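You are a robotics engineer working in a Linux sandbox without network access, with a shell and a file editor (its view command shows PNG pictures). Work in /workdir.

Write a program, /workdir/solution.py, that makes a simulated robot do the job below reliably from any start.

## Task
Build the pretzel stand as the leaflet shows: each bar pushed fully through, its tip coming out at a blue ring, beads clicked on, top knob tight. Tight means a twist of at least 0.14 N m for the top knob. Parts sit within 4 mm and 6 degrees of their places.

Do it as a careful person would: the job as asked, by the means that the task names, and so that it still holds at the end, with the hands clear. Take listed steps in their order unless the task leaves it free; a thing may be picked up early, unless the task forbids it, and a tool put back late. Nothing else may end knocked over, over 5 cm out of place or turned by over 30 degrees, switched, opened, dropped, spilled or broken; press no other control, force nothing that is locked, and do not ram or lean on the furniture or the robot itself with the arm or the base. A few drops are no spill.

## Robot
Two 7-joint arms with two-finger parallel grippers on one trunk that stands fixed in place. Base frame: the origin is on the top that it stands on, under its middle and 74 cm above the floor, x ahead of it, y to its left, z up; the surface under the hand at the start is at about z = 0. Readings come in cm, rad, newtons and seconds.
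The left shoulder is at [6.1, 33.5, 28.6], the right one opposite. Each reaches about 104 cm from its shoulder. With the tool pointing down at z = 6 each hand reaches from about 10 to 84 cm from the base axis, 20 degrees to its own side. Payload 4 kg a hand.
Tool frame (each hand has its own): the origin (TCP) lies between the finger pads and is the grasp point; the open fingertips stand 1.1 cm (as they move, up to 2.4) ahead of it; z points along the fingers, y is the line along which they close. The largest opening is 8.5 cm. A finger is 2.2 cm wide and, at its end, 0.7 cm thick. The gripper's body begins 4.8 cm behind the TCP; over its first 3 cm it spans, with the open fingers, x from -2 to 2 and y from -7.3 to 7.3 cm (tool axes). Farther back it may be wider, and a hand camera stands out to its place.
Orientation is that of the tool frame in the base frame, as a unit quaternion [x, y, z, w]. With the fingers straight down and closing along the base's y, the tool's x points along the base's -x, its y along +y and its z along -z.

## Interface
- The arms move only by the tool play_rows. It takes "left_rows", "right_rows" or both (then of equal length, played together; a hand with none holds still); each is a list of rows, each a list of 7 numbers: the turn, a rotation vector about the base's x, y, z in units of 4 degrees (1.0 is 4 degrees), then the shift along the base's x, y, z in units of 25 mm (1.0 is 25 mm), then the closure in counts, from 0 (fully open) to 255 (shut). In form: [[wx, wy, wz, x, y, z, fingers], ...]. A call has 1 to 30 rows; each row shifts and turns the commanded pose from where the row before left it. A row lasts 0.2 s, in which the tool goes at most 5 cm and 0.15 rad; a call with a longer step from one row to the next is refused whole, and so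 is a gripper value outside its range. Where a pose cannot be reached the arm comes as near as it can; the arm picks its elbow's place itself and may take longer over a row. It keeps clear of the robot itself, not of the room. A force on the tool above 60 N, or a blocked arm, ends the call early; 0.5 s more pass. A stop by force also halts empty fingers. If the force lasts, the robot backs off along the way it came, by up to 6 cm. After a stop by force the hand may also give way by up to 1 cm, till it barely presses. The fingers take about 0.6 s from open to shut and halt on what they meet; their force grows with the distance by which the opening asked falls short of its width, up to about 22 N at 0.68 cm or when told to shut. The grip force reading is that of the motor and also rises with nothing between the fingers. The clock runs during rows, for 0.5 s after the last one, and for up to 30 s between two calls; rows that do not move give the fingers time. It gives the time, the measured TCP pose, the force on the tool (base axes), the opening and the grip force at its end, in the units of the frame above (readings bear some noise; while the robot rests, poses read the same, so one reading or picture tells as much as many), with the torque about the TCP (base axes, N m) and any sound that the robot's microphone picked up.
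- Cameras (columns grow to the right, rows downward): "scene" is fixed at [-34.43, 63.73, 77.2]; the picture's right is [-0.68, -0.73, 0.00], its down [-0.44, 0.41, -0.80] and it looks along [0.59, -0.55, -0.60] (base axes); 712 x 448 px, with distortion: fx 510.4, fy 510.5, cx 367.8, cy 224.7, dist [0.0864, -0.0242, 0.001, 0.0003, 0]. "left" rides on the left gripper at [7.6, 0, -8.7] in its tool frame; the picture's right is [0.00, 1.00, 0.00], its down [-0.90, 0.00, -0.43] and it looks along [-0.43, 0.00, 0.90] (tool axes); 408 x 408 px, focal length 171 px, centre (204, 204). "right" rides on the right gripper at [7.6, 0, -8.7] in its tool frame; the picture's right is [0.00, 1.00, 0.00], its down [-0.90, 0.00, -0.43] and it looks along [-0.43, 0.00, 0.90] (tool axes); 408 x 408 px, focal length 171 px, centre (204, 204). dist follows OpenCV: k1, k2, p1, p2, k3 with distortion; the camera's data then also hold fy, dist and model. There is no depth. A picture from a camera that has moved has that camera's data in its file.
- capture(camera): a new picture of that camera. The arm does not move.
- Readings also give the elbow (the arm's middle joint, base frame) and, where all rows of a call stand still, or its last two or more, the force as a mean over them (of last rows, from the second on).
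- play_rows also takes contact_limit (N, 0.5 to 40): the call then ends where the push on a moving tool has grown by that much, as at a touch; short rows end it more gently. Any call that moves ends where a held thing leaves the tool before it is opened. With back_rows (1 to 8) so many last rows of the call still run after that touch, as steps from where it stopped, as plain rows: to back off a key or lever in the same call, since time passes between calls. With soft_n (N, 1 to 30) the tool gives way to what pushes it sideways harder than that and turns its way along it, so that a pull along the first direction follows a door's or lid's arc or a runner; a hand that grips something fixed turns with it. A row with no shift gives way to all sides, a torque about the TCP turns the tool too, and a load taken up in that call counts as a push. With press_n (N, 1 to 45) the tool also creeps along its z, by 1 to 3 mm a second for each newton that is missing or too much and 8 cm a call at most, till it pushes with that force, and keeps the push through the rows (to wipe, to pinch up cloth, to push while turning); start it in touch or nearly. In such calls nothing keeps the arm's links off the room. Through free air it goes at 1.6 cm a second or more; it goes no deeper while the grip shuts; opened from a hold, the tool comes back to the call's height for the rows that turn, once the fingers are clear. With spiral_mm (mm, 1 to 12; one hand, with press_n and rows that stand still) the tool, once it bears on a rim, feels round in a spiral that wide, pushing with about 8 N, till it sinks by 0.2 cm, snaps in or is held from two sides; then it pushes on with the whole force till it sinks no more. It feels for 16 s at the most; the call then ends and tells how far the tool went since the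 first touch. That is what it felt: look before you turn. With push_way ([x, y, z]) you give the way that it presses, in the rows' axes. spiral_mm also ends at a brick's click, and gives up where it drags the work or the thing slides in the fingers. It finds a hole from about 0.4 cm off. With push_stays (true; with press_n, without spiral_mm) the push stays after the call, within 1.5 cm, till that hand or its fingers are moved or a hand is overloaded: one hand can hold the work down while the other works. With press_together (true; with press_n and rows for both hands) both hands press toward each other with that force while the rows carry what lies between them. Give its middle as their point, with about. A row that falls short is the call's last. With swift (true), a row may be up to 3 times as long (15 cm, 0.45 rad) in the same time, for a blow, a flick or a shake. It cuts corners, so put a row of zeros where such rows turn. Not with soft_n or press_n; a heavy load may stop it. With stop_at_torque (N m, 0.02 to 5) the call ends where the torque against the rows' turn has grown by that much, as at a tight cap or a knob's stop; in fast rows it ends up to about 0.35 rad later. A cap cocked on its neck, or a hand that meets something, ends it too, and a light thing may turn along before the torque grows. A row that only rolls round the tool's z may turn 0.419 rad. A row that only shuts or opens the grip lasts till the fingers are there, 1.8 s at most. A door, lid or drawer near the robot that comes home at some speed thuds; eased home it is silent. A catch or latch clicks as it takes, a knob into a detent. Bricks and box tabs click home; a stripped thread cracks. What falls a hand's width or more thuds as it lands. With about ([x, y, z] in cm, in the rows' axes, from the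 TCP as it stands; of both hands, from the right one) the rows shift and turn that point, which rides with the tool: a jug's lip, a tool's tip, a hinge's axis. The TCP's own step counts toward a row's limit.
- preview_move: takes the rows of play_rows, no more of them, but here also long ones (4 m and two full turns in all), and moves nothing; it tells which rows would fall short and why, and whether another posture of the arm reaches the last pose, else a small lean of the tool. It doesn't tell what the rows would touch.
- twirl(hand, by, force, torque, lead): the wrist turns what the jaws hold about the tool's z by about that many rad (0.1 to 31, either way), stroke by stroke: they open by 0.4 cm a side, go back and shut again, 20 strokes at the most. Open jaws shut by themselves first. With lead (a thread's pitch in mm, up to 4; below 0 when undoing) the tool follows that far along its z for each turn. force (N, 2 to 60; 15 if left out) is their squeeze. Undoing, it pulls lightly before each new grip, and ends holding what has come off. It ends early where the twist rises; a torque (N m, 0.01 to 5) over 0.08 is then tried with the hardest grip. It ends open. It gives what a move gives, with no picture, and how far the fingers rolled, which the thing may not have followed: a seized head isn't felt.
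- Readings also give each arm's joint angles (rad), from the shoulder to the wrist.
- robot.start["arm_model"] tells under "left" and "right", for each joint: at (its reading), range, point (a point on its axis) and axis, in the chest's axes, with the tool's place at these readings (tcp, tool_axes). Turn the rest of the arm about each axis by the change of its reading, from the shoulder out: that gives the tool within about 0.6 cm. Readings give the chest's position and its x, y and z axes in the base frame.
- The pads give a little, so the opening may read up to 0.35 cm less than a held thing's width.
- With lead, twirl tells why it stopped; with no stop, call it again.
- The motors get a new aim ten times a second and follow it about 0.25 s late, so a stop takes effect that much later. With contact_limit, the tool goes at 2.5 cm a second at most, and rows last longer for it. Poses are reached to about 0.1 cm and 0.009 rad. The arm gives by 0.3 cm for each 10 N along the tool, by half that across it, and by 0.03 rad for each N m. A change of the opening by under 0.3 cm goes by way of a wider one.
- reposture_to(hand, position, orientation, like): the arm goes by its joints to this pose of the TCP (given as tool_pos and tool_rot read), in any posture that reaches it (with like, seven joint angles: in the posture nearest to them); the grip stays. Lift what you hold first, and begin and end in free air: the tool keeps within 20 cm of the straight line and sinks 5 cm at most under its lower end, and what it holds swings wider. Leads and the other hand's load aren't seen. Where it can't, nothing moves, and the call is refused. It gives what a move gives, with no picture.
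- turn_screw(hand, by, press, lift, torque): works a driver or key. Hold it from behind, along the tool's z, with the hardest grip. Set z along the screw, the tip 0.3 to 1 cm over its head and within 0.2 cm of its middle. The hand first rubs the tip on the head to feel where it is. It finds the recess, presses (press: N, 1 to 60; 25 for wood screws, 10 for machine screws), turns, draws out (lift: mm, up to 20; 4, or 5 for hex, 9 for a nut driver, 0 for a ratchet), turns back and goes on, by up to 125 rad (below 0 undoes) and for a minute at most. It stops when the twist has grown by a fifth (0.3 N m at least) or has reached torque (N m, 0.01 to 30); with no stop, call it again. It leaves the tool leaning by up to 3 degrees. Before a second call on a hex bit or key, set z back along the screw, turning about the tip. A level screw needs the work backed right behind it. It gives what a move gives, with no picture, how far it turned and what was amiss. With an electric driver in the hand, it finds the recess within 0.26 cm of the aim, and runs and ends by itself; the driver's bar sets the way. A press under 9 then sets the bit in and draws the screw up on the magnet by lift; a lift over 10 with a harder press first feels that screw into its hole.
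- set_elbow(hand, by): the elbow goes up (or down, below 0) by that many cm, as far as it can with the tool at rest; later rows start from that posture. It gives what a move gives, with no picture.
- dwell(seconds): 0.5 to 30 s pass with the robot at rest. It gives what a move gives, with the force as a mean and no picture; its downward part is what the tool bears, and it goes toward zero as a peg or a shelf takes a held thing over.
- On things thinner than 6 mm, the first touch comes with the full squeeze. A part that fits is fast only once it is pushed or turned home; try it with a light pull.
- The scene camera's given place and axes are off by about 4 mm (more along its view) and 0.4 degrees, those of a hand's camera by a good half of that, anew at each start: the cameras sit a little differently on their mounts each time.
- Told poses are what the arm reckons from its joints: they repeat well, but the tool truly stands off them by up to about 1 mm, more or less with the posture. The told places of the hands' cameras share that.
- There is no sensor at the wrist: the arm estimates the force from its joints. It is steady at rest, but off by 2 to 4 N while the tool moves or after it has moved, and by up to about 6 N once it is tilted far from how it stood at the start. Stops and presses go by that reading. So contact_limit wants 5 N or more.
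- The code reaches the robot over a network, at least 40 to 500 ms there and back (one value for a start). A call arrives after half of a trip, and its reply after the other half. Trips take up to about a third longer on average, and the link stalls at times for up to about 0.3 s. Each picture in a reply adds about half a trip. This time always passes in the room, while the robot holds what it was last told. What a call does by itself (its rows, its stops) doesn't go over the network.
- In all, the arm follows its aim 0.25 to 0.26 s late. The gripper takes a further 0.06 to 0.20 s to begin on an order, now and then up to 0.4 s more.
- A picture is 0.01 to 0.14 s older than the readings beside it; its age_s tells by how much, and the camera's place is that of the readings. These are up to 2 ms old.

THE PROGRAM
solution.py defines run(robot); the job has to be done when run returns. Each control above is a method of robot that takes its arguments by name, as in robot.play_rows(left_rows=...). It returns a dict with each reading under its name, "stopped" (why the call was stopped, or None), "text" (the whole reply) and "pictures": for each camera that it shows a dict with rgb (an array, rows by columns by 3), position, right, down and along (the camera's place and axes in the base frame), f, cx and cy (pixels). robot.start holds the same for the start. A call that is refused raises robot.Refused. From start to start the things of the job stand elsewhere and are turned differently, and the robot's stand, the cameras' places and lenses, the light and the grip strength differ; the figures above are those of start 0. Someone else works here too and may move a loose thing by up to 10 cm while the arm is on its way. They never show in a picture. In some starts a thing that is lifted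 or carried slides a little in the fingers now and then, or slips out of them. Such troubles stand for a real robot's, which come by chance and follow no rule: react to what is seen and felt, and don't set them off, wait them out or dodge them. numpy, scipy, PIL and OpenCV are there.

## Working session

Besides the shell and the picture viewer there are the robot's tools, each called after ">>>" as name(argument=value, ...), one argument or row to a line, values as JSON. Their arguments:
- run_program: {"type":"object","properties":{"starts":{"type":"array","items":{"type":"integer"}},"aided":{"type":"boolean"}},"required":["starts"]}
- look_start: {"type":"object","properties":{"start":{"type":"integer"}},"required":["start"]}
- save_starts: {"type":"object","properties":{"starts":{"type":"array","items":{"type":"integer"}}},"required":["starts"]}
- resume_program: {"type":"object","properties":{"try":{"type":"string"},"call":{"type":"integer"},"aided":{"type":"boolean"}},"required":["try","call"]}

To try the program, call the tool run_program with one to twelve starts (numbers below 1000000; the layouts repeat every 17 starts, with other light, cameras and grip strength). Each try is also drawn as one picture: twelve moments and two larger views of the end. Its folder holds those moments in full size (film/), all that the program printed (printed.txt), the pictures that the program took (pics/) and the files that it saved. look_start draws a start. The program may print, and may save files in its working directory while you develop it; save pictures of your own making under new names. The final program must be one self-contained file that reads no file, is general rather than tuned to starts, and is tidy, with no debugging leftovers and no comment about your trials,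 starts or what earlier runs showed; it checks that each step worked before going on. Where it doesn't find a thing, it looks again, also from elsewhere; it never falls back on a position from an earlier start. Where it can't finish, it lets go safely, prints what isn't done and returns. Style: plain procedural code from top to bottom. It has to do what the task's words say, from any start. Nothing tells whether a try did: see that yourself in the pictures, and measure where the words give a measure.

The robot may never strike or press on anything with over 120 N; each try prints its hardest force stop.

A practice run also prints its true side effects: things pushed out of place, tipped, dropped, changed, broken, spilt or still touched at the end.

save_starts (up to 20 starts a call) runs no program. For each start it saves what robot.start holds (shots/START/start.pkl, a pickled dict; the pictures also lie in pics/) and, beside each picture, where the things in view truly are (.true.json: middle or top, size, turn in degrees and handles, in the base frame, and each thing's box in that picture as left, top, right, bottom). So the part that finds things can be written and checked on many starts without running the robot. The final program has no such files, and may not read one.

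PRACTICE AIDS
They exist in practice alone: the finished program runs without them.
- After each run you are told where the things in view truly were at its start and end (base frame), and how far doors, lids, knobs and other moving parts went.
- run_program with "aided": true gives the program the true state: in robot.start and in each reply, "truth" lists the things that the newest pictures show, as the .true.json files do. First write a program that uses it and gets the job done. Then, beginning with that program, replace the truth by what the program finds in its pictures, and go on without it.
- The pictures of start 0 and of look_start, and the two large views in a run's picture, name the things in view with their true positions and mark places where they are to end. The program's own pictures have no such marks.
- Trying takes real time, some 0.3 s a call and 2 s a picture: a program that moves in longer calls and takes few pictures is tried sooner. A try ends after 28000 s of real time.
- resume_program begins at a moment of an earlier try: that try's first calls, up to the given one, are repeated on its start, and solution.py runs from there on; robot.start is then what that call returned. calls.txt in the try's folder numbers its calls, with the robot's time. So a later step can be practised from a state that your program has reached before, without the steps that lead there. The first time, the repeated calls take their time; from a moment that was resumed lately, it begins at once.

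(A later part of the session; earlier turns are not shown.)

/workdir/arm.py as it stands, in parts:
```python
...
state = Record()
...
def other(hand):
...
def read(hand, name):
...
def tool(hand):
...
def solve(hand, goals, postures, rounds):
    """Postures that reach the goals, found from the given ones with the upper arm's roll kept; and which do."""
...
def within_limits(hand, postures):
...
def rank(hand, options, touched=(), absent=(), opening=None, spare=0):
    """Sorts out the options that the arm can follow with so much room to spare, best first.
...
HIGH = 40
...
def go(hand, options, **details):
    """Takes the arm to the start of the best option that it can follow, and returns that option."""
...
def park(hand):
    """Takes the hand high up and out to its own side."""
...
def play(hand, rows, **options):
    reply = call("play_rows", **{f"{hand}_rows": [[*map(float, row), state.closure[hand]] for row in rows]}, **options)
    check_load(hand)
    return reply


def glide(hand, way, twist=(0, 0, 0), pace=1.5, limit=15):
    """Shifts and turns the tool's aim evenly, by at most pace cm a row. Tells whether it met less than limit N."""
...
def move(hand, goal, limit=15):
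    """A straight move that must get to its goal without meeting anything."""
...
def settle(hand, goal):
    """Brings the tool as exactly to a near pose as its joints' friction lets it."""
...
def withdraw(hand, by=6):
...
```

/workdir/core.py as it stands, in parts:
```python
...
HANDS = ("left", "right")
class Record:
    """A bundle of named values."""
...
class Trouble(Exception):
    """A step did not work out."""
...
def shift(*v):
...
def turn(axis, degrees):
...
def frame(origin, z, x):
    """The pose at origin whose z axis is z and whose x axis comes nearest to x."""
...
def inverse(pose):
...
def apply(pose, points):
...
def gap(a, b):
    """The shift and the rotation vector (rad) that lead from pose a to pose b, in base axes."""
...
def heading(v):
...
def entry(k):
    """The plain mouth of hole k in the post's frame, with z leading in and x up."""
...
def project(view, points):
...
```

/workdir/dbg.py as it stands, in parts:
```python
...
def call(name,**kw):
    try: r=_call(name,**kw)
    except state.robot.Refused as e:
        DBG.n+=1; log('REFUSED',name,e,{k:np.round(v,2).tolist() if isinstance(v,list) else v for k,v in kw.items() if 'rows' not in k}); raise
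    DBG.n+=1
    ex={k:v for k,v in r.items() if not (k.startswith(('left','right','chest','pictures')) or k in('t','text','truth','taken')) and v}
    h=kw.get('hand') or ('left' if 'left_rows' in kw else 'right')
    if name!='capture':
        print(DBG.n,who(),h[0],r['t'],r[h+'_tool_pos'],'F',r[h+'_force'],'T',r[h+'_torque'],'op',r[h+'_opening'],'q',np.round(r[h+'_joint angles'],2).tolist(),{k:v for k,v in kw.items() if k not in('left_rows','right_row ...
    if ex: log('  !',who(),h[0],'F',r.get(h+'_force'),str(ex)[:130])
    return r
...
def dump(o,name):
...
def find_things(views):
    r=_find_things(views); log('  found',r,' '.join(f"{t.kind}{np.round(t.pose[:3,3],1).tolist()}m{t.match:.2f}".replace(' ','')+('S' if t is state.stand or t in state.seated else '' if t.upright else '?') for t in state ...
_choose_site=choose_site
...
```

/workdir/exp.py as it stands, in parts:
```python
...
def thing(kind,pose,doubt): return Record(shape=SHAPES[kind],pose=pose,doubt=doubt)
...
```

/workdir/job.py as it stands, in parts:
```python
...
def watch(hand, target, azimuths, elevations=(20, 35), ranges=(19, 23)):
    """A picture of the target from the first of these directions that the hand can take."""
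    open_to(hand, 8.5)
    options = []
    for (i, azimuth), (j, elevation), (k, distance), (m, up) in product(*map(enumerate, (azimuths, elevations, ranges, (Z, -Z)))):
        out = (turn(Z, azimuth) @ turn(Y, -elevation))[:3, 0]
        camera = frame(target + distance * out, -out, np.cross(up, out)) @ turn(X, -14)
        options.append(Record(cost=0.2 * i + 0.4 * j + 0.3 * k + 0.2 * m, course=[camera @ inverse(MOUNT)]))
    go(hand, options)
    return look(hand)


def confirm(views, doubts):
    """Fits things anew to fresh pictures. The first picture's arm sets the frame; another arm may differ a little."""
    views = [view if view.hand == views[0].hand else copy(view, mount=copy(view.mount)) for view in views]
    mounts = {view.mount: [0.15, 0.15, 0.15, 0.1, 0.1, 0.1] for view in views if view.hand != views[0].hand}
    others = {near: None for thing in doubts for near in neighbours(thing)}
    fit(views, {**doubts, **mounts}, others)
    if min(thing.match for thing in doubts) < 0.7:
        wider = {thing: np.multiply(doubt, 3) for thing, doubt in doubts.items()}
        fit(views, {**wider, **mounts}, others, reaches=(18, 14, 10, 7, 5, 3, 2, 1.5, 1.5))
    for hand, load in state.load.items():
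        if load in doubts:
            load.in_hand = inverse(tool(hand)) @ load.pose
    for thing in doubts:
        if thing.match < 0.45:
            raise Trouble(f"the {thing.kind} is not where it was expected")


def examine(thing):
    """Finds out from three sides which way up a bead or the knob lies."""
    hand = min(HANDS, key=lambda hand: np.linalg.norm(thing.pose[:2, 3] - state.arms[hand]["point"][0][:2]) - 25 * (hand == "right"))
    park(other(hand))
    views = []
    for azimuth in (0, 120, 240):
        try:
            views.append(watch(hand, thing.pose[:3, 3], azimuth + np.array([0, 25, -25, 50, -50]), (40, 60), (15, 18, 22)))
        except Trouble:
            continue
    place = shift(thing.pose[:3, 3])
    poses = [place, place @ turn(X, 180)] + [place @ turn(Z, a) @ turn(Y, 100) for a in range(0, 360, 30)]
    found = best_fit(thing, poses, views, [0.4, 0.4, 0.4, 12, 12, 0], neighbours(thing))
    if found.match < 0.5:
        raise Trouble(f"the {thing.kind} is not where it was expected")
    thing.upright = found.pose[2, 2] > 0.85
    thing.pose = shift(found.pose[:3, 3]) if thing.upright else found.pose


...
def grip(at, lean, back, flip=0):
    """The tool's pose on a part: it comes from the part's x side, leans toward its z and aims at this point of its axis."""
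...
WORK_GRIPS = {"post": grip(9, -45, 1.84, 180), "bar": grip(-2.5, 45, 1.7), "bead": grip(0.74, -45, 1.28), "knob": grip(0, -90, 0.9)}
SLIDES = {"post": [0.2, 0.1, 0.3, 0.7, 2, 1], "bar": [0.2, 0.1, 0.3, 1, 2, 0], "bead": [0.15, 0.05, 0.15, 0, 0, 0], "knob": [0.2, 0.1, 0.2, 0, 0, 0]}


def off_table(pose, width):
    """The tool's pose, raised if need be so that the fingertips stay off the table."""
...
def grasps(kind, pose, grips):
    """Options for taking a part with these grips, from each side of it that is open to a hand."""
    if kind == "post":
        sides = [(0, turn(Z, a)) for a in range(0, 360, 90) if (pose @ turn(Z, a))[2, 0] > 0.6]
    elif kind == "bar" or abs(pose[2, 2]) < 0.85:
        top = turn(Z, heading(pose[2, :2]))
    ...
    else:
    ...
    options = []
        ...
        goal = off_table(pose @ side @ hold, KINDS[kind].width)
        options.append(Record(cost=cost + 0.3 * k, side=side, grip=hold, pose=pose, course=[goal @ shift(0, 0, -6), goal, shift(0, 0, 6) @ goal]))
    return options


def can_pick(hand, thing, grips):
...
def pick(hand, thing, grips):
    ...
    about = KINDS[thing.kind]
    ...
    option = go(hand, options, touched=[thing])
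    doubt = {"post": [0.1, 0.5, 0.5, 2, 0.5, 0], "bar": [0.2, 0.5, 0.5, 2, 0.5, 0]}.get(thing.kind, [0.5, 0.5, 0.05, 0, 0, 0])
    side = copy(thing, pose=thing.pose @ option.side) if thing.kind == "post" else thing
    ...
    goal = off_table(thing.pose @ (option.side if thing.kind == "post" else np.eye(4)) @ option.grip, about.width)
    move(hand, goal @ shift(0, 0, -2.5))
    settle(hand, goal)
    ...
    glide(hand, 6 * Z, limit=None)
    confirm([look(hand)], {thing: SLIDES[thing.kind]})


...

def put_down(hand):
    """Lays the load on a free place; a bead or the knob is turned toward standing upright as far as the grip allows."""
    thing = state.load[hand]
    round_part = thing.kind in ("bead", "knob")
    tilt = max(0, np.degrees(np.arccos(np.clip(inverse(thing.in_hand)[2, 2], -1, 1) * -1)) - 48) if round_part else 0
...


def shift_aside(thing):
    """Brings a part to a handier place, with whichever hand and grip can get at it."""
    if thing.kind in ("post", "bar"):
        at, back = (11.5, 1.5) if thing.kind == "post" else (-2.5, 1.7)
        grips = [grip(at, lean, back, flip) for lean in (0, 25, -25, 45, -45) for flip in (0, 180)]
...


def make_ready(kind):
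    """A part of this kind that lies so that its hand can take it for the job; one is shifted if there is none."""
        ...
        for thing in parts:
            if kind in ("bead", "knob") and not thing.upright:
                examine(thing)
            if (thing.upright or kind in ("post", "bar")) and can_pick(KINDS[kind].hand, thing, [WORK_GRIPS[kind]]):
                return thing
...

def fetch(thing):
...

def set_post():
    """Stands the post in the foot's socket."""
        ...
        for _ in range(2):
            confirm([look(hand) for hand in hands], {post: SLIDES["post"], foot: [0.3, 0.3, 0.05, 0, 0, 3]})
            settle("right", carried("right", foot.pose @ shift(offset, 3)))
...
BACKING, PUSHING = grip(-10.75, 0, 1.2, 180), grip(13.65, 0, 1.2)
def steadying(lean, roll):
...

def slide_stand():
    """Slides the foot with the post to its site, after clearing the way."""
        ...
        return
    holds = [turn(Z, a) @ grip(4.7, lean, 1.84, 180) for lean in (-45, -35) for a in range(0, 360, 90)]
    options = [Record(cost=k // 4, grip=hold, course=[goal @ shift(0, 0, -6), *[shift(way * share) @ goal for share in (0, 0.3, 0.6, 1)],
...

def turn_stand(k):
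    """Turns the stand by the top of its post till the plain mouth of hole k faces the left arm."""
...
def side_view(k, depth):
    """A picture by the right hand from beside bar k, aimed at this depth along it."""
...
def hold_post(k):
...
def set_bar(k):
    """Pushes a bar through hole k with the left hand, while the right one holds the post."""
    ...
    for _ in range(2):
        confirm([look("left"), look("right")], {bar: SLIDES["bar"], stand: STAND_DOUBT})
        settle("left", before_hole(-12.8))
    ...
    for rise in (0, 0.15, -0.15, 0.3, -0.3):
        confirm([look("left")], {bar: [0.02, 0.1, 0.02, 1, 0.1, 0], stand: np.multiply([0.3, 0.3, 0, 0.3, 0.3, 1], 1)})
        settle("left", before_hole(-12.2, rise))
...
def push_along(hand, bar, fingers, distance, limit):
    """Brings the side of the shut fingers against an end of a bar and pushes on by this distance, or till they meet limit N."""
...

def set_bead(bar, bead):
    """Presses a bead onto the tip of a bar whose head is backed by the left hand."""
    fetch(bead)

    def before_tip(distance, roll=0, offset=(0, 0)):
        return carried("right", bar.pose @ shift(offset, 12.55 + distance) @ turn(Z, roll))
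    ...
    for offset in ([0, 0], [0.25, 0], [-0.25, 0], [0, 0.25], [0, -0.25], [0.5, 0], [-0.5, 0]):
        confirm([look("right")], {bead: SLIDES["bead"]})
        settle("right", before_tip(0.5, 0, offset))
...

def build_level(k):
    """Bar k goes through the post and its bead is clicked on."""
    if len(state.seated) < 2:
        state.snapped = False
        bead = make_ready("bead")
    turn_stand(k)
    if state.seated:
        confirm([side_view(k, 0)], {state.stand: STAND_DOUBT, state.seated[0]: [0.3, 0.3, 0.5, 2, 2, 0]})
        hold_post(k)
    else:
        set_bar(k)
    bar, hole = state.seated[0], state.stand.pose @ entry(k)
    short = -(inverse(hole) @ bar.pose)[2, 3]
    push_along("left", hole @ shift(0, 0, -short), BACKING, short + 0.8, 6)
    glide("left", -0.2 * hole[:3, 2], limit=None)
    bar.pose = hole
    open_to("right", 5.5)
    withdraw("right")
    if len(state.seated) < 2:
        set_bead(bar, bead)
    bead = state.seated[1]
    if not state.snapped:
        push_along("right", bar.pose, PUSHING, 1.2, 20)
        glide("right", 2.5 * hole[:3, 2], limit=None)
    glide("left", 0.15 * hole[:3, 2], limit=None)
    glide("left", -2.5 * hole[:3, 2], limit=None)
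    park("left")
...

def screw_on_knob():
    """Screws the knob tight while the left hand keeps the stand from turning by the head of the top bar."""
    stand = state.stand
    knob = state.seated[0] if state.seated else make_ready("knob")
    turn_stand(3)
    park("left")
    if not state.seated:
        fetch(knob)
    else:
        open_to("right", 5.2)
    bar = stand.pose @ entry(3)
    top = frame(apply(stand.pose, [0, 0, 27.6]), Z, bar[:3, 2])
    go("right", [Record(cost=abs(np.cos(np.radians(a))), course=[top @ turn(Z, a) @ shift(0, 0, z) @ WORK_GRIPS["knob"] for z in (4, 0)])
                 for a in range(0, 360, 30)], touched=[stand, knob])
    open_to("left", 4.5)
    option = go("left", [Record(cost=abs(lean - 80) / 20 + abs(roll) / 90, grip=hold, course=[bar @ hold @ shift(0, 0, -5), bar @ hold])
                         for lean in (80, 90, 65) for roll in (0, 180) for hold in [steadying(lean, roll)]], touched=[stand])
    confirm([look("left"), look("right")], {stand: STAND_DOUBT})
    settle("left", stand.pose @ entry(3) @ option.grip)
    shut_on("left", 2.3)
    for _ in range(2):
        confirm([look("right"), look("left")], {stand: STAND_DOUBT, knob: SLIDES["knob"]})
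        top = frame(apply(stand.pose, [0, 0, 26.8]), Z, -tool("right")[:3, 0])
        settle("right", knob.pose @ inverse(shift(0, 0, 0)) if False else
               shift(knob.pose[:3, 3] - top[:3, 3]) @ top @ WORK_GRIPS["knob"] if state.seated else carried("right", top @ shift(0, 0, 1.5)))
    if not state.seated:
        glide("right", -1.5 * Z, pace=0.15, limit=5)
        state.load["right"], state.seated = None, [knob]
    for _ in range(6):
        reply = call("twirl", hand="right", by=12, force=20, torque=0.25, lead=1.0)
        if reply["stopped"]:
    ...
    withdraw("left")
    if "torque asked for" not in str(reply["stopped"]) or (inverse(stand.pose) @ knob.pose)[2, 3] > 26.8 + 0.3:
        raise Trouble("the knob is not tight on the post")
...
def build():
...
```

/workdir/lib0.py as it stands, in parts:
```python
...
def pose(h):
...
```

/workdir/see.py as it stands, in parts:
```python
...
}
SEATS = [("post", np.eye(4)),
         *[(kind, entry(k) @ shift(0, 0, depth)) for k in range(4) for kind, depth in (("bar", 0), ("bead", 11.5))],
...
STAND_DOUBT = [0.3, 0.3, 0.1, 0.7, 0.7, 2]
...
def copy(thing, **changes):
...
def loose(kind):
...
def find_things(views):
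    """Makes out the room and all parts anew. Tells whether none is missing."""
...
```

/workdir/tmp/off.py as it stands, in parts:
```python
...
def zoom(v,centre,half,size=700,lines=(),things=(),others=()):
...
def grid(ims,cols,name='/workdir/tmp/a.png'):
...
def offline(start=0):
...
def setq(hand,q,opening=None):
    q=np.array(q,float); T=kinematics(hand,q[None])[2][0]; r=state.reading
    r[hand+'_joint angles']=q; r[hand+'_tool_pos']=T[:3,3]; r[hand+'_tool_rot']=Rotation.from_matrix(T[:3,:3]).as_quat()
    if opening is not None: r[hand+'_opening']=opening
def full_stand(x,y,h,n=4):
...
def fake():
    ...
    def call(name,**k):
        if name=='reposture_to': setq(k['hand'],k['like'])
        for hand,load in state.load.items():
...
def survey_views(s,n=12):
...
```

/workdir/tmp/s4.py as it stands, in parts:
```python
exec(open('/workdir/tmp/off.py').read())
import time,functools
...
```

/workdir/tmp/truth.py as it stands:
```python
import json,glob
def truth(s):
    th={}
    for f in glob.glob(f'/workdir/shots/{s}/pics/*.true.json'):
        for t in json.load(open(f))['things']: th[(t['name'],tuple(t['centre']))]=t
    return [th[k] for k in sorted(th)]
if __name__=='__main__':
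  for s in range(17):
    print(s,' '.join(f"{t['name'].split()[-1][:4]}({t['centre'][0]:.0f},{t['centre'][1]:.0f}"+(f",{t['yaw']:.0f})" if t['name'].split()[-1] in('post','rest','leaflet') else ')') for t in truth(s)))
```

```bash
cd /workdir && cp job.py old/job_v1.py && python3 - <<'EOF'
import re
s=open('job.py').read()
def rep(a,b,cnt=1):
    global s
    assert s.count(a)>=1,a
    s=s.replace(a,b)
# doubts helpers
rep('''def examine(thing):''','''def doubts_along(thing, axes, doubt):
    """Doubts that are given along the axes of this pose, in the thing's own axes. Round parts keep their turn."""
    shifts, turns = np.sqrt(np.reshape(doubt, (2, 3)) ** 2 @ (axes[:3, :3].T @ thing.pose[:3, :3]) ** 2)
    return [*shifts, *turns * (thing.kind not in ROUND)]


def resting(thing):
    return {thing: doubts_along(thing, np.eye(4), [0.5, 0.5, 0.1, 0.5, 0.5, 2])}


def held(hand):
    return {state.load[hand]: doubts_along(state.load[hand], tool(hand), [0.2, 0.08, 0.2, 0.8, 2, 0.8])}


def examine(thing):''')
rep('''SLIDES = {"post": [0.2, 0.1, 0.3, 0.7, 2, 1], "bar": [0.2, 0.1, 0.3, 1, 2, 0], "bead": [0.15, 0.05, 0.15, 0, 0, 0], "knob": [0.2, 0.1, 0.2, 0, 0, 0]}
''','')
a=s.index('    doubt = {"post": [0.1, 0.5'); b=s.index('    move(hand, goal @ shift(0, 0, -2.5))')
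s=s[:a]+'''    confirm([look(hand)], resting(thing))
    goal = off_table(thing.pose @ option.side @ option.grip, about.width)
    if thing.kind != "post":
        thing.pose = thing.pose @ option.side
'''+s[b:]
rep('{thing: SLIDES[thing.kind]}','held(hand)')
rep('{post: SLIDES["post"], foot: [0.3, 0.3, 0.05, 0, 0, 3]}','{**held("right"), **resting(foot)}')
rep('{bar: SLIDES["bar"], stand: STAND_DOUBT}','{**held("left"), stand: STAND_DOUBT}')
rep('{bead: SLIDES["bead"]}','held("right")')
rep('np.multiply([0.3, 0.3, 0, 0.3, 0.3, 1], 1)','[0.3, 0.3, 0, 0.3, 0.3, 1]')
rep('''round_part = thing.kind in ("bead", "knob")''','''round_part = thing.kind in ROUND''')
rep('''kind in ("bead", "knob") and not''','''kind in ROUND and not''')
rep('''(thing.upright or kind in ("post", "bar"))''','''(thing.upright or kind not in ROUND)''')
rep('''if thing.kind in ("post", "bar"):
        at, back''','''if thing.kind not in ROUND:
        at, back''')
rep('side=side, grip=hold, pose=pose, course','side=side, grip=hold, course')
# level
a=s.index('def build_level(k)'); b=s.index('    bead = state.seated[1]')
s=s[:a]+'''def build_level(k):
    """Bar k goes through the post and its bead is clicked on."""
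    turn_stand(k)
    if len(state.seated) < 2:
        state.snapped = False
        make_ready("bead")
    if state.seated:
        confirm([side_view(k, 0)], {state.stand: STAND_DOUBT, state.seated[0]: [0.3, 0.3, 0.5, 2, 2, 0]})
        hold_post(k)
    else:
        set_bar(k)
    bar, hole = state.seated[0], state.stand.pose @ entry(k)
    short = -(inverse(hole) @ bar.pose)[2, 3]
    push_along("left", hole @ shift(0, 0, -short), BACKING, short + 0.8, 6)
    glide("left", -0.2 * hole[:3, 2], limit=None)
    bar.pose, backing = hole, tool("left")
    open_to("right", 5.5)
    withdraw("right")
    if len(state.seated) < 2:
        fetch(make_ready("bead"))
        if np.linalg.norm(gap(tool("left"), backing)[0]) > 0.5:
            open_to("left", 0)
            go("left", [Record(cost=0, course=[shift(-2 * hole[:3, 2]) @ backing, backing])], touched=[bar])
            settle("left", backing)
        set_bead(bar, state.load["right"])
'''+s[b:]
rep('''    """Presses a bead onto the tip of a bar whose head is backed by the left hand."""
    fetch(bead)

''','''    """Presses the bead in the right hand onto the tip of a bar whose head is backed by the left hand."""

''')
a=s.index('def screw_on_knob'); b=s.index('    for _ in range(6):\n        reply = call("twirl"')
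s=s[:a]+'''def screw_on_knob():
    """Screws the knob tight while the left hand keeps the stand from turning by the head of the top bar."""
    stand = state.stand
    turn_stand(3)
    knob = state.seated[0] if state.seated else make_ready("knob")
    park("left")
    if state.seated:
        open_to("right", 5.2)
    else:
        fetch(knob)
    bar = stand.pose @ entry(3)
    top = frame(apply(stand.pose, [0, 0, 27.6]), Z, bar[:3, 2])
    go("right", [Record(cost=abs(np.cos(np.radians(a))), course=[top @ turn(Z, a) @ shift(0, 0, z) @ WORK_GRIPS["knob"] for z in (4, 0)])
                 for a in range(0, 360, 30)], touched=[stand, knob])
    open_to("left", 4.5)
    option = go("left", [Record(cost=abs(lean - 80) / 20 + abs(roll) / 90, grip=hold, course=[bar @ hold @ shift(0, 0, -5), bar @ hold])
                         for lean in (80, 90, 65) for roll in (0, 180) for hold in [steadying(lean, roll)]], touched=[stand])
    confirm([look("left"), look("right")], {stand: STAND_DOUBT})
    settle("left", stand.pose @ entry(3) @ option.grip)
    shut_on("left", 2.3)
    if state.seated:
        confirm([look("right"), look("left")], {stand: STAND_DOUBT, knob: [0.3, 0.3, 0.3, 0, 0, 0]})
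        settle("right", frame(knob.pose[:3, 3], Z, -tool("right")[:3, 0]) @ WORK_GRIPS["knob"])
    else:
        for _ in range(2):
            confirm([look("right"), look("left")], {stand: STAND_DOUBT, **held("right")})
            settle("right", shift(apply(stand.pose, [0, 0, 28.3]) - knob.pose[:3, 3]) @ tool("right"))
        glide("right", -1.5 * Z, pace=0.15, limit=5)
        state.load["right"], state.seated = None, [knob]
'''+s[b:]
open('job.py','w').write(s)
s=open('see.py').read()
rep('''SEATS = [''','''ROUND = ("bead", "knob")
SEATS = [''')
open('see.py','w').write(s)
EOF
cat > tmp/dry.py <<'EOF'
exec(open('/workdir/tmp/off.py').read())
import time,os,traceback
VERB=os.environ.get('V')
def dry():
    g=globals(); D=Record(n=0,t=0,aim={})
    def call(name,**k):
        D.n+=1; stopped=None
        if name=='reposture_to':
            D.t+=1+2.7*abs(read(k['hand'],'joint angles')-k['like']).max(); setq(k['hand'],k['like'])
        if name=='play_rows':
            h='left' if 'left_rows' in k else 'right'; T=tool(h); q=read(h,'joint angles')
            for r in k[h+'_rows']:
                T=T.copy(); T[:3,:3]=Rotation.from_rotvec(np.radians(4*np.array(r[:3]))).as_matrix()@T[:3,:3]; T[:3,3]+=2.5*np.array(r[3:6])
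                q,ok=solve(h,T[None],q[None],8); q=q[0]; D.t+=0.2
                if not ok[0] or not within_limits(h,q[None])[0]: print('   !! row short',h,q,[x.name for x in traceback.extract_stack()[-6:-2]]); break
            D.t+=0.7
            setq(h,q,None if state.closure[h]==255 else 8.5-state.closure[h]/30)
        if name=='twirl': stopped='torque asked for'
        for hand,load in state.load.items():
            if load: load.pose=tool(hand)@load.in_hand
        return {**state.reading,'stopped':stopped}
    def shut_on(hand,width): open_to(hand,0); state.reading[hand+'_opening']=width
    _open=g['open_to']
    def open_to(hand,width): _open(hand,width); state.reading[hand+'_opening']=width
    def confirm(views,doubts):
        for t in doubts: t.match=1
    def examine(thing): thing.upright=True
    def look(hand): D.n+=1; D.t+=0.5
    g.update(call=call,shut_on=shut_on,open_to=open_to,confirm=confirm,look=look,examine=examine)
    state.robot=Record(Refused=KeyError)
    for n in ('set_post','slide_stand','build_level','screw_on_knob','shift_aside','put_down','park','set_bar','set_bead'):
        def mk(n,f):
            def w(*a):
                if VERB or n in('shift_aside',): print('  -',n,[getattr(x,'kind',x) for x in a],round(D.t),round(time.process_time()))
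                return f(*a)
            return w
        g[n]=mk(n,g[n])
    return D
if __name__=='__main__':
  D=None
  for s in map(int,sys.argv[1:]):
    f=f'/workdir/tmp/found{s}.pkl'
    if os.path.exists(f):
        offline(s); vars(state).update(pickle.load(open(f,'rb')))
    else:
        t0=time.process_time(); vs=survey_views(s); ok=find_things(vs); print(s,ok,round(time.process_time()-t0),' '.join(f"{t.kind}{np.round(t.pose[:3,3],1).tolist()}m{t.match:.2f}".replace(' ','') for t in state.things),len(state.clutter))
        pickle.dump({k:v for k,v in vars(state).items() if k in('things','foot','table','room','leaflet','clutter')},open(f,'wb'))
    if D is None: D=dry()
    state.robot=Record(Refused=KeyError); D.n=D.t=0; t0=time.process_time()
    try:
        for hand in HANDS: glide(hand, (HIGH - tool(hand)[2, 3]) * Z, limit=None)
        build(); res='OK'
    except Trouble as e: res=f'TROUBLE {e} '+str([x.name+':'+str(x.lineno) for x in traceback.extract_tb(e.__traceback__) if x.name!='w'][-4:])
    print(s,res,'site',state.site and (state.site.pose[:2,3],round(heading(state.site.pose[:3,0]))),'calls',D.n,'t',round(D.t),'cpu',round(time.process_time()-t0),flush=True)
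EOF
export OMP_NUM_THREADS=1 OPENBLAS_NUM_THREADS=1; V=1 timeout 550 python3 tmp/dry.py 0
```

```text
0 True 11 foot[17.5,-1.7,3.0]m0.80 post[42.9,-4.5,1.9]m0.64 bar[31.0,26.6,2.8]m0.80 bar[20.9,26.1,2.8]m0.80 bar[36.1,26.8,2.9]m0.83 bar[25.9,26.3,2.9]m0.80 knob[35.7,-31.8,1.8]m0.65 bead[14.5,-34.6,1.0]m0.69 bead[12.4,-24.8,1.0]m0.70 bead[20.3,-30.6,1.1]m0.66 bead[31.0,-10.8,1.1]m0.70 44
  - set_post [] 5 11
  - park ['left'] 5 11
  - slide_stand [] 53 11
  - park ['right'] 53 15
0 TROUBLE the left arm finds no way to its place ['<module>:52', 'build:580', 'slide_stand:316', 'go:256'] site (array([41.4,  1.9]), 102) calls 33 t 59 cpu 5
```

```bash
cd /workdir && cat > tmp/d1.py <<'EOF'
__name__='x'
exec(open('/workdir/tmp/dry.py').read())
s=int(sys.argv[1]); offline(s); vars(state).update(pickle.load(open(f'/workdir/tmp/found{s}.pkl','rb'))); D=dry()
set_post(); print(state.stand.pose, state.foot.pose)
way=np.array([41.4,1.9,3])-state.foot.pose[:3,3]; way[2]=0
for hand in HANDS:
  for a in range(0,360,90):
    goal=state.stand.pose@turn(Z,a)@grip(4.7,-45,1.84,180)
    course=[goal @ shift(0, 0, -6), *[shift(way * share) @ goal for share in (0, 0.3, 0.6, 1)],shift(way) @ goal @ shift(0, 0, -6)]
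    print(hand,round(heading(-goal[:3,2])),[len(rank(hand,[Record(cost=0,course=course[:n])],[state.stand,state.foot],[other(hand)],5.5)) for n in range(1,7)])
EOF
export OMP_NUM_THREADS=1 OPENBLAS_NUM_THREADS=1; python3 tmp/d1.py 0
```

```text
[[ 0.95 -0.31  0.   17.53]
 [ 0.31  0.95 -0.   -1.69]
 [-0.    0.    1.    3.  ]
 [ 0.    0.    0.    1.  ]] [[ 0.95 -0.31  0.   17.53]
 [ 0.31  0.95 -0.   -1.69]
 [-0.    0.    1.    3.  ]
 [ 0.    0.    0.    1.  ]]
left 18 [10, 9, 9, 8, 5, 0]
left 108 [0, 0, 0, 0, 0, 0]
left -162 [0, 0, 0, 0, 0, 0]
left -72 [3, 3, 3, 3, 2, 0]
right 18 [8, 8, 8, 6, 0, 0]
right 108 [0, 0, 0, 0, 0, 0]
right -162 [0, 0, 0, 0, 0, 0]
right -72 [0, 0, 0, 0, 0, 0]
```

```bash
cd /workdir && python3 - <<'EOF'
s=open('job.py').read()
a=s.index('    holds = [turn(Z, a) @ grip(4.7'); b=s.index('def turn_stand')
s=s[:a]+'''    options = []
    for side, lean, by in product(range(0, 360, 90), (-45, -35, -55), range(-120, 121, 40)):
        hold = turn(Z, side) @ grip(4.7, lean, 1.84, 180)
        course = [shift(way * share) @ state.stand.pose @ turn(Z, by * share) @ hold for share in np.linspace(0, 1, 5)]
        options.append(Record(cost=abs(lean + 45) / 15 + abs(by) / 60, grip=hold, by=by,
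                              course=[course[0] @ shift(0, 0, -6), *course, course[-1] @ shift(0, 0, -6)]))
    hand = "right" if rank("right", options, [state.stand, state.foot], ["left"], 5.5) else "left"
    park(other(hand))
    open_to(hand, 5.5)
    option = go(hand, options, touched=[state.stand, state.foot])
    find_foot(hand)
    settle(hand, state.stand.pose @ option.grip)
    shut_on(hand, 3.0)
    goal = shift(way + 0.03 * Z) @ state.stand.pose @ turn(Z, option.by) @ option.grip
    arrived = glide(hand, *gap(state.stand.pose @ option.grip, goal), pace=0.5, limit=18)
    pose = tool(hand) @ inverse(option.grip)
    state.foot.pose = frame([*pose[:2, 3], state.foot.pose[2, 3]], Z, pose[:3, 0])
    state.stand.pose = state.foot.pose.copy()
    open_to(hand, 5.5)
    withdraw(hand)
    if not arrived:
        raise Trouble("the stand met something as it slid")
    find_foot(hand)


'''+s[b:]
s=s.replace('''def slide_stand():''','''def find_foot(hand):
    confirm([look(hand)], {state.foot: [0.3, 0.3, 0, 0, 0, 0]})
    state.stand.pose = frame(state.foot.pose[:3, 3], Z, state.stand.pose[:3, 0])


def slide_stand():''')
open('job.py','w').write(s)
EOF
export OMP_NUM_THREADS=1 OPENBLAS_NUM_THREADS=1; (timeout 570 python3 tmp/dry.py 0 1 2 3 4 5 6 7 8 > tmp/o1.txt 2>&1 &  timeout 570 python3 tmp/dry.py 9 10 11 12 13 14 15 16 > tmp/o2.txt 2>&1; wait); cat tmp/o1.txt tmp/o2.txt
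```

```text
0 OK site (array([41.4,  1.9]), 102) calls 510 t 935 cpu 14
1 True 11 foot[24.2,-12.0,3.0]m0.70 post[46.0,-3.5,1.6]m0.71 bar[30.3,27.0,1.9]m0.78 bar[19.9,28.3,1.4]m0.75 bar[14.8,28.8,1.1]m0.81 bar[25.1,27.7,1.2]m0.74 knob[29.5,-29.5,1.8]m0.71 bead[18.8,-48.9,1.1]m0.88 bead[20.6,-37.3,1.1]m0.71 bead[34.7,-32.6,1.0]m0.72 bead[44.0,-54.6,1.0]m0.75 48
   !! row short left [ 0.51  0.78 -0.39  0.41  0.3   1.97  2.47] ['<module>', 'glide', '<genexpr>']
  - shift_aside ['bar'] 291 31
1 TROUBLE there is no free place for the bar ['set_bar:382', 'make_ready:209', 'shift_aside:195', 'put_down:168'] site (array([ 45.6, -10.7]), 90) calls 166 t 300 cpu 26
2 True 9 foot[20.3,14.5,3.0]m0.96 post[46.6,13.8,1.3]m0.91 bar[18.5,38.2,1.9]m0.99 bar[28.7,37.0,1.9]m0.99 bar[23.5,37.6,1.9]m0.99 bar[33.8,36.4,1.9]m0.98 knob[29.1,-6.5,1.8]m0.92 bead[14.6,-5.5,1.0]m0.91 bead[21.6,-18.2,1.0]m0.90 bead[16.4,-22.1,1.0]m0.89 bead[32.6,-17.4,1.0]m0.84 33
   !! row short right [0.83 0.9  0.   0.24 0.   2.   2.32] ['screw_on_knob', 'withdraw', 'glide', '<genexpr>']
2 OK site (array([47.7, 12.4]), 90) calls 507 t 933 cpu 13
3 True 11 foot[16.2,-7.1,3.0]m0.64 post[40.9,-5.3,2.9]m0.68 bar[41.3,26.9,4.0]m0.89 bar[36.3,26.3,3.9]m0.83 bar[26.6,25.0,3.9]m0.79 bar[31.4,25.6,3.9]m0.78 knob[32.8,-23.7,1.8]m0.57 bead[38.3,-40.8,1.1]m0.75 bead[18.2,-30.3,1.1]m0.66 bead[33.2,-34.2,1.1]m0.67 bead[35.6,-12.5,1.1]m0.63 37
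  - shift_aside ['bead'] 51 85
3 OK site (array([47.7, -4.4]), 90) calls 516 t 945 cpu 12
4 True 9 foot[15.6,-18.1,3.0]m0.79 post[47.1,-18.7,1.8]m0.78 bar[20.9,26.3,1.1]m0.87 bar[36.3,29.1,1.6]m0.85 bar[31.1,28.2,1.7]m0.87 bar[26.0,27.2,1.4]m0.87 knob[30.8,-24.0,1.8]m0.69 bead[30.0,-38.5,1.1]m0.76 bead[35.4,-48.1,1.1]m0.77 bead[21.6,-37.4,1.1]m0.69 bead[31.9,-31.2,1.1]m0.72 49
   !! row short left [ 0.62  0.83 -0.07  0.34  0.05  1.98  2.5 ] ['<module>', 'glide', '<genexpr>']
  - shift_aside ['bar'] 500 114
4 TROUBLE there is no free place for the bar ['set_bar:382', 'make_ready:209', 'shift_aside:195', 'put_down:168'] site (array([45.6, -8.6]), 90) calls 276 t 515 cpu 28
5 True 11 foot[22.3,-11.9,3.0]m0.66 post[47.0,-12.5,1.1]m0.64 bar[33.6,21.9,1.5]m0.84 bar[29.2,24.8,1.3]m0.81 bar[20.4,30.3,1.3]m0.86 bar[24.7,27.6,1.4]m0.84 knob[38.3,-22.8,1.8]m0.56 bead[28.1,-39.2,1.1]m0.59 bead[24.3,-31.9,1.0]m0.60 bead[22.3,-26.9,1.0]m0.59 bead[34.1,-44.1,1.1]m0.54 44
5 OK site (array([45.6, -8.6]), 90) calls 500 t 923 cpu 13
6 True 10 foot[43.6,20.0,3.0]m0.78 post[45.5,2.4,1.9]m0.61 bar[33.2,44.6,1.9]m0.74 bar[28.1,43.9,2.1]m0.68 bar[22.9,43.1,2.1]m0.68 bar[17.8,42.4,1.6]m0.70 knob[33.3,-5.9,1.8]m0.54 bead[16.9,-18.6,1.1]m0.64 bead[31.7,-16.1,1.1]m0.55 bead[19.7,-29.7,1.1]m0.51 bead[36.5,-22.9,1.1]m0.64 50
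   !! row short right [0.83 0.9  0.   0.24 0.   2.   2.32] ['screw_on_knob', 'withdraw', 'glide', '<genexpr>']
6 OK site (array([47.7, 12.4]), 90) calls 503 t 902 cpu 12
7 True 10 foot[17.6,-5.1,3.0]m0.81 post[46.7,-2.6,1.8]m0.69 bar[22.4,31.7,2.4]m0.94 bar[26.8,29.3,2.4]m0.92 bar[31.3,26.7,2.2]m0.85 bar[35.8,24.1,2.4]m0.88 knob[33.1,-30.1,1.8]m0.60 bead[31.5,-37.7,1.1]m0.63 bead[17.2,-31.1,1.1]m0.61 bead[27.4,-36.0,1.1]m0.56 bead[17.2,-40.2,1.1]m0.54 34
7 OK site (array([ 43.5, -12.8]), 90) calls 494 t 902 cpu 11
8 True 9 foot[24.3,-12.2,3.0]m0.77 post[38.0,-11.0,1.6]m0.74 bar[18.6,19.1,1.5]m0.87 bar[23.2,21.1,1.5]m0.91 bar[32.8,25.3,1.4]m0.96 bar[28.0,23.3,1.4]m0.93 knob[34.1,-43.3,1.8]m0.76 bead[32.3,-58.4,1.0]m0.69 bead[22.2,-42.6,1.1]m0.76 bead[27.6,-36.6,1.1]m0.77 bead[21.8,-32.5,1.0]m0.72 52
  - shift_aside ['bar'] 286 214
8 TROUBLE there is no free place for the bar ['set_bar:382', 'make_ready:209', 'shift_aside:195', 'put_down:168'] site (array([45.6, -8.6]), 90) calls 163 t 296 cpu 23
9 True 10 foot[17.4,-6.3,3.0]m0.64 post[43.4,-3.5,1.6]m0.61 bar[23.2,23.0,1.8]m0.75 bar[37.1,30.2,1.6]m0.74 bar[32.4,27.7,1.7]m0.72 bar[27.7,25.2,1.9]m0.72 knob[29.1,-27.4,1.8]m0.58 bead[34.6,-48.6,1.0]m0.75 bead[18.7,-21.9,1.1]m0.57 bead[36.4,-28.1,1.1]m0.57 bead[35.2,-35.9,1.1]m0.57 31
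  - shift_aside ['bar'] 472 18
9 TROUBLE there is no free place for the bar ['set_bar:382', 'make_ready:209', 'shift_aside:195', 'put_down:168'] site (array([47.7, -6.5]), 90) calls 264 t 489 cpu 29
10 True 9 foot[27.6,28.4,3.0]m0.82 post[35.0,15.1,1.5]m0.77 bar[37.6,54.7,1.5]m0.95 bar[42.3,52.8,1.5]m0.95 bar[47.2,50.9,1.6]m0.97 bar[52.0,48.9,1.6]m0.95 knob[10.3,17.6,1.8]m0.79 bead[19.5,11.9,1.0]m0.76 bead[15.0,9.3,1.0]m0.77 bead[3.8,11.6,1.0]m0.71 bead[-13.9,9.1,1.1]m0.55 44
  - shift_aside ['post'] 4 49
10 TROUBLE there is no free place for the post ['set_post:221', 'make_ready:209', 'shift_aside:195', 'put_down:168'] site None calls 10 t 15 cpu 7
11 True 9 foot[16.3,-0.5,3.0]m0.81 post[45.1,-0.5,1.5]m0.76 bar[23.0,29.8,2.0]m0.82 bar[27.5,27.3,1.7]m0.78 bar[18.6,32.3,2.0]m0.86 bar[32.0,24.6,1.7]m0.85 knob[17.7,-28.3,1.8]m0.73 bead[22.7,-41.5,1.0]m0.88 bead[24.5,-28.9,1.0]m0.73 bead[29.2,-41.5,1.0]m0.90 bead[6.6,-20.7,1.1]m0.81 27
  - shift_aside ['post'] 5 65
11 TROUBLE there is no free place for the post ['set_post:221', 'make_ready:209', 'shift_aside:195', 'put_down:168'] site None calls 12 t 17 cpu 12
12 True 10 foot[21.3,15.9,3.0]m0.91 post[41.6,14.1,1.2]m0.85 bar[29.2,47.8,0.8]m0.95 bar[34.5,46.9,0.7]m0.95 bar[39.8,46.0,0.7]m0.95 bar[24.1,48.9,0.7]m0.94 knob[26.3,-2.5,1.8]m0.75 bead[6.2,-9.5,1.0]m0.87 bead[24.0,-21.5,1.0]m0.80 bead[19.7,-5.1,1.0]m0.83 bead[13.7,-5.4,1.0]m0.83 30
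12 TROUBLE the right arm finds no way to its place ['build:589', 'build_level:468', 'turn_stand:351', 'go:256'] site (array([37.2, 20.8]), 102) calls 42 t 70 cpu 5
13 True 9 foot[17.6,-11.9,3.0]m0.87 post[38.9,-15.9,1.4]m0.83 bar[16.6,17.7,2.5]m0.84 bar[25.2,23.1,2.1]m0.81 bar[20.8,20.3,2.2]m0.81 bar[29.4,26.1,1.5]m0.81 knob[33.1,-19.8,1.8]m0.79 bead[29.6,-43.9,1.0]m0.71 bead[27.8,-26.0,1.0]m0.75 bead[19.9,-25.9,1.1]m0.78 bead[32.3,-32.2,1.0]m0.68 34
   !! row short left [ 0.57  0.84 -0.26  0.28  0.21  2.03  2.49] ['<module>', 'glide', '<genexpr>']
  - shift_aside ['knob'] 59 107
  - shift_aside ['bar'] 295 112
13 TROUBLE there is no free place for the bar ['set_bar:382', 'make_ready:209', 'shift_aside:195', 'put_down:168'] site (array([45.6, -8.6]), 90) calls 175 t 312 cpu 33
14 True 10 foot[25.9,22.9,3.0]m0.76 post[46.0,14.3,1.8]m0.76 bar[34.9,47.6,3.0]m0.76 bar[29.9,47.0,1.6]m0.68 bar[39.9,48.8,3.1]m0.77 bar[25.0,45.9,1.4]m0.65 knob[31.0,-12.9,1.8]m0.73 bead[12.6,-9.4,1.1]m0.78 bead[8.7,-11.4,1.1]m0.80 bead[16.0,0.6,1.1]m0.74 bead[30.5,-3.8,1.0]m0.77 36
14 TROUBLE the right arm finds no way to its place ['build:589', 'build_level:468', 'turn_stand:351', 'go:256'] site (array([35.1, 22.9]), 102) calls 45 t 76 cpu 6
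15 True 10 foot[24.3,-7.1,3.0]m0.70 post[41.9,-6.9,1.9]m0.66 bar[16.5,29.3,1.3]m0.73 bar[31.5,24.7,1.3]m0.82 bar[26.5,26.3,1.4]m0.80 bar[21.4,27.7,1.6]m0.73 knob[35.6,-25.8,1.8]m0.62 bead[16.2,-23.7,1.1]m0.65 bead[17.0,-34.5,1.1]m0.59 bead[23.7,-21.0,1.1]m0.63 bead[26.2,-35.3,1.1]m0.58 25
15 OK site (array([41.4,  1.9]), 102) calls 507 t 931 cpu 17
16 False 10 foot[23.2,-11.2,3.0]m0.71 post[52.1,-9.6,1.1]m0.72 knob[31.4,-29.3,1.8]m0.64 bead[32.4,-51.3,1.0]m0.77 bead[13.5,-29.4,1.0]m0.71 bead[20.2,-31.1,1.1]m0.65 bead[37.3,-18.9,1.0]m0.54 124
16 TROUBLE no bar is to be seen ['build:589', 'build_level:476', 'set_bar:382', 'make_ready:203'] site (array([47.7, -4.4]), 90) calls 55 t 101 cpu 4
```

```bash
cd /workdir && python3 tmp/truth.py && cat > tmp/d2.py <<'EOF'
__name__='x'
exec(open('/workdir/tmp/dry.py').read())
for s in range(17):
    offline(s); vars(state).update(pickle.load(open(f'/workdir/tmp/found{s}.pkl','rb')))
    out=[]
    for b in sorted(loose('bar'),key=lambda b:b.pose[0,3]):
        out.append(f"({b.pose[0,3]:.0f},{b.pose[1,3]:.0f},h{heading(b.pose[:3,2]):.0f}):"+''.join(str(int(can_pick('left',b,[grip(-2.5,l,1.7,f)]))) for l,f in((45,0),(30,0),(15,0),(0,0),(45,180),(30,180),(0,180))))
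    p=loose('post')[0]
    print(s,' '.join(out),'post',[int(can_pick(h,p,[WORK_GRIPS['post']])) for h in HANDS],round(heading(p.pose[:3,2])),[int(can_pick('right',b,[WORK_GRIPS[b.kind]])) for b in loose('bead')+loose('knob')])
EOF
export OMP_NUM_THREADS=1 OPENBLAS_NUM_THREADS=1; python3 tmp/d2.py
```

```text
0 rest(28,26,-87) bead(13,-25) bead(15,-35) bead(20,-31) bead(31,-11) bar(21,25) bar(26,26) bar(31,26) bar(36,26) leaf(56,37,-91) foot(18,-2) post(47,-16,-71) knob(36,-32)
1 bead(19,-49) bead(21,-37) bead(35,-33) bead(44,-54) bar(15,28) bar(20,27) bar(25,27) bar(30,26) leaf(56,25,-84) foot(24,-12) post(43,-15,-106) knob(30,-29)
2 rest(26,37,-96) bead(14,-6) bead(16,-22) bead(22,-18) bead(33,-18) bar(18,37) bar(23,37) bar(29,36) bar(34,35) leaf(59,48,-83) foot(20,14) post(43,3,-110) knob(29,-6)
3 rest(34,26,-83) bead(18,-30) bead(33,-34) bead(35,-13) bead(38,-41) bar(26,25) bar(31,26) bar(36,26) bar(41,27) leaf(60,33,-94) foot(16,-7) post(44,-17,-79) knob(33,-24)
4 bead(21,-38) bead(30,-39) bead(32,-31) bead(35,-48) bar(21,25) bar(26,26) bar(31,27) bar(36,28) leaf(57,30,-89) foot(15,-18) post(45,-31,-102) knob(31,-24)
5 bead(22,-27) bead(24,-32) bead(28,-39) bead(34,-44) bar(20,29) bar(24,27) bar(29,24) bar(33,21) leaf(58,28,-85) foot(22,-12) post(46,-24,-96) knob(38,-23)
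6 rest(26,43,-82) bead(17,-18) bead(20,-29) bead(32,-16) bead(36,-23) bar(18,42) bar(23,42) bar(28,43) bar(33,44) leaf(61,52,-88) foot(44,20) post(44,-9,-99) knob(33,-6)
7 bead(17,-40) bead(17,-31) bead(27,-36) bead(31,-38) bar(22,31) bar(26,28) bar(31,26) bar(35,23) leaf(57,30,-98) foot(18,-5) post(47,-14,-88) knob(33,-30)
8 rest(26,22,-67) bead(22,-32) bead(22,-43) bead(28,-37) bead(32,-58) bar(19,18) bar(24,20) bar(29,22) bar(33,24) leaf(58,28,-91) foot(24,-12) post(43,-22,-68) knob(34,-43)
9 rest(30,26,-63) bead(19,-22) bead(34,-49) bead(35,-36) bead(36,-28) bar(24,22) bar(28,24) bar(33,27) bar(38,29) leaf(59,29,-89) foot(18,-6) post(44,-15,-90) knob(29,-27)
10 rest(44,51,-112) bead(4,12) bead(15,9) bead(20,12) bar(37,53) bar(42,52) bar(47,50) bar(51,48) leaf(69,33,-131) foot(28,28) post(27,6,-133) knob(10,18)
11 rest(25,28,-120) bead(7,-21) bead(23,-42) bead(25,-29) bead(29,-42) bar(18,31) bar(23,29) bar(27,26) bar(32,24) leaf(55,38,-93) foot(16,-1) post(40,-11,-120) knob(18,-28)
12 rest(32,46,-101) bead(6,-10) bead(14,-5) bead(20,-5) bead(24,-22) bar(24,47) bar(29,46) bar(34,45) bar(39,44) leaf(57,46,-80) foot(21,16) post(44,3,-79) knob(26,-2)
13 bead(20,-26) bead(28,-26) bead(30,-44) bead(32,-32) bar(21,20) bar(26,22) bar(30,25) leaf(57,32,-91) foot(18,-12) post(40,-28,-85) knob(33,-20)
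14 rest(33,47,-77) bead(13,-9) bead(16,1) bead(31,-4) bar(25,45) bar(30,46) bar(35,47) bar(40,48) leaf(58,48,-90) foot(26,23) post(44,3,-101) knob(31,-13)
15 rest(24,26,-108) bead(16,-24) bead(17,-35) bead(24,-21) bead(26,-36) bar(17,28) bar(21,27) bar(26,25) bar(31,24) leaf(56,41,-95) foot(24,-7) post(42,-19,-91) knob(35,-26)
16 rest(31,28,-100) bead(14,-29) bead(20,-31) bead(32,-51) bead(37,-19) bar(23,29) bar(28,28) bar(33,27) bar(38,26) leaf(60,33,-91) foot(23,-11) post(49,-21,-105) knob(32,-29)
0 (21,26,h-87):0000000 (26,26,h-87):1011101 (31,27,h-87):1101111 (36,27,h-87):1111111 post [0, 1] -69 [1, 1, 1, 1, 1]
1 (15,29,h-96):0000000 (20,28,h-96):0000000 (25,28,h-96):0000000 (30,27,h-96):1111111 post [0, 1] -104 [1, 1, 1, 1, 0]
2 (18,38,h-96):1100110 (24,38,h-96):1100110 (29,37,h-96):1111111 (34,36,h-96):1111111 post [1, 1] -109 [1, 1, 1, 1, 1]
3 (27,25,h-84):0001001 (31,26,h-83):1001101 (36,26,h-83):1111111 (41,27,h-82):1111111 post [0, 1] -78 [1, 1, 1, 1, 1]
4 (21,26,h-79):0000000 (26,27,h-79):0000000 (31,28,h-79):0111011 (36,29,h-79):1111111 post [0, 1] -100 [1, 1, 1, 1, 1]
5 (20,30,h-123):1111111 (25,28,h-123):0100010 (29,25,h-122):0111011 (34,22,h-122):1111111 post [0, 1] -94 [1, 1, 1, 1, 1]
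6 (18,42,h-82):1100110 (23,43,h-81):1110110 (28,44,h-81):1111111 (33,45,h-82):1111111 post [0, 1] -97 [1, 1, 1, 1, 1]
7 (22,32,h-119):1101111 (27,29,h-119):1110110 (31,27,h-119):1111111 (36,24,h-119):1111111 post [0, 1] -86 [1, 1, 1, 1, 1]
8 (19,19,h-66):0000000 (23,21,h-66):0000000 (28,23,h-66):0111011 (33,25,h-67):1111111 post [0, 1] -66 [1, 1, 1, 1, 1]
9 (23,23,h-64):0000000 (28,25,h-63):0000000 (32,28,h-63):0011001 (37,30,h-63):1111111 post [0, 1] -88 [1, 1, 1, 1, 0]
10 (38,55,h-112):1111111 (42,53,h-112):0011001 (47,51,h-112):0011001 (52,49,h-112):0111011 post [1, 0] -131 [1, 1, 1, 1, 1]
11 (19,32,h-120):1100110 (23,30,h-120):1100110 (27,27,h-120):1111111 (32,25,h-120):1111111 post [1, 0] -118 [1, 1, 1, 1, 0]
12 (24,49,h-101):1110110 (29,48,h-101):0000000 (35,47,h-101):1111111 (40,46,h-101):1111111 post [1, 1] -77 [1, 1, 1, 1, 1]
13 (17,18,h-58):0000000 (21,20,h-58):0000000 (25,23,h-58):0001001 (29,26,h-58):1111111 post [0, 1] -83 [1, 1, 1, 1, 1]
14 (25,46,h-77):1110110 (30,47,h-76):0111011 (35,48,h-77):1111111 (40,49,h-77):1111111 post [1, 1] -100 [1, 1, 1, 1, 1]
15 (16,29,h-108):1000100 (21,28,h-107):1000100 (26,26,h-107):1111111 (32,25,h-107):1111111 post [0, 1] -89 [1, 1, 1, 1, 1]
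16  post [0, 1] -103 [1, 1, 1, 1, 1]
```

```bash
cd /workdir && cat > tmp/d3.py <<'EOF'
exec(open('/workdir/tmp/off.py').read())
for t in truth(0):
    if 'bar' in t['name']: print({k:v for k,v in t.items() if k!='box'})
ims=[]
for s,c in ((0,[28,26,2]),(16,[31,28,2])):
    vs=survey_views(s)
    vs=sorted([v for v in vs if v.hand=='left' and (40<project(v,[c])[0]).all() and (project(v,[c])[0]<[370,250]).all()],key=lambda v:project(v,[c])[1][0])
    ims+=[zoom(v,c,15,500) for v in (vs[0],vs[-1])]
grid(ims,2)
EOF
python3 tmp/d3.py; ls runs/01[0-9]_start0/ | head -80 | tr '\n' ' '
```

```text
{'name': 'bar rest', 'centre': [28.4, 26.1, 1.0], 'size': [12.0, 19.6, 2.0], 'yaw': -87.0, 'tilt': 0, 'foot_top_z': [0.0, 2.0]}
{'name': 'hanging bar', 'centre': [20.7, 25.3, 2.0], 'size': [2.3, 2.3, 21.1], 'yaw': -177.0, 'tilt': 90, 'foot_top_z': [0.7, 3.3]}
{'name': 'hanging bar', 'centre': [25.7, 25.5, 2.0], 'size': [2.3, 2.3, 21.1], 'yaw': 3.0, 'tilt': 90, 'foot_top_z': [0.7, 3.3]}
{'name': 'hanging bar', 'centre': [30.9, 25.8, 2.0], 'size': [2.3, 2.3, 21.1], 'yaw': 3.0, 'tilt': 90, 'foot_top_z': [0.7, 3.3]}
{'name': 'hanging bar', 'centre': [36.1, 26.0, 2.0], 'size': [2.3, 2.3, 21.1], 'yaw': 3.0, 'tilt': 90, 'foot_top_z': [0.7, 3.3]}
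runs/010_start0/: calls.log calls.txt f0_0.png film film.png log.txt p0_0.png p1_0.png pics printed.txt solution.py v0007.pkl v0013.pkl v0017.pkl  runs/011_start0/: calls.log calls.txt film film.png log.txt p1_0.png pics printed.txt solution.py v0007.pkl v0012.pkl  runs/012_start0/: calls.log calls.txt f1_0.png f2_0.png f3_0.png film film.png log.txt p1_0.png p4_0.png p4_1.png pics printed.txt solution.py state0033.pkl state0037.pkl v0007.pkl v0015.pkl v0019.pkl v0023.pkl v0031.pkl v0036.pkl v0037.pkl  runs/013_start0/: b0_0.png b1_0.png b2_0.png b2_1.png calls.log calls.txt film film.png log.txt pics printed.txt solution.py state0074.pkl state0078.pkl v0061.pkl v0069.pkl v0077.pkl v0078.pkl  runs/014_start0/: calls.log calls.txt film film.png i-10_0.png 
```

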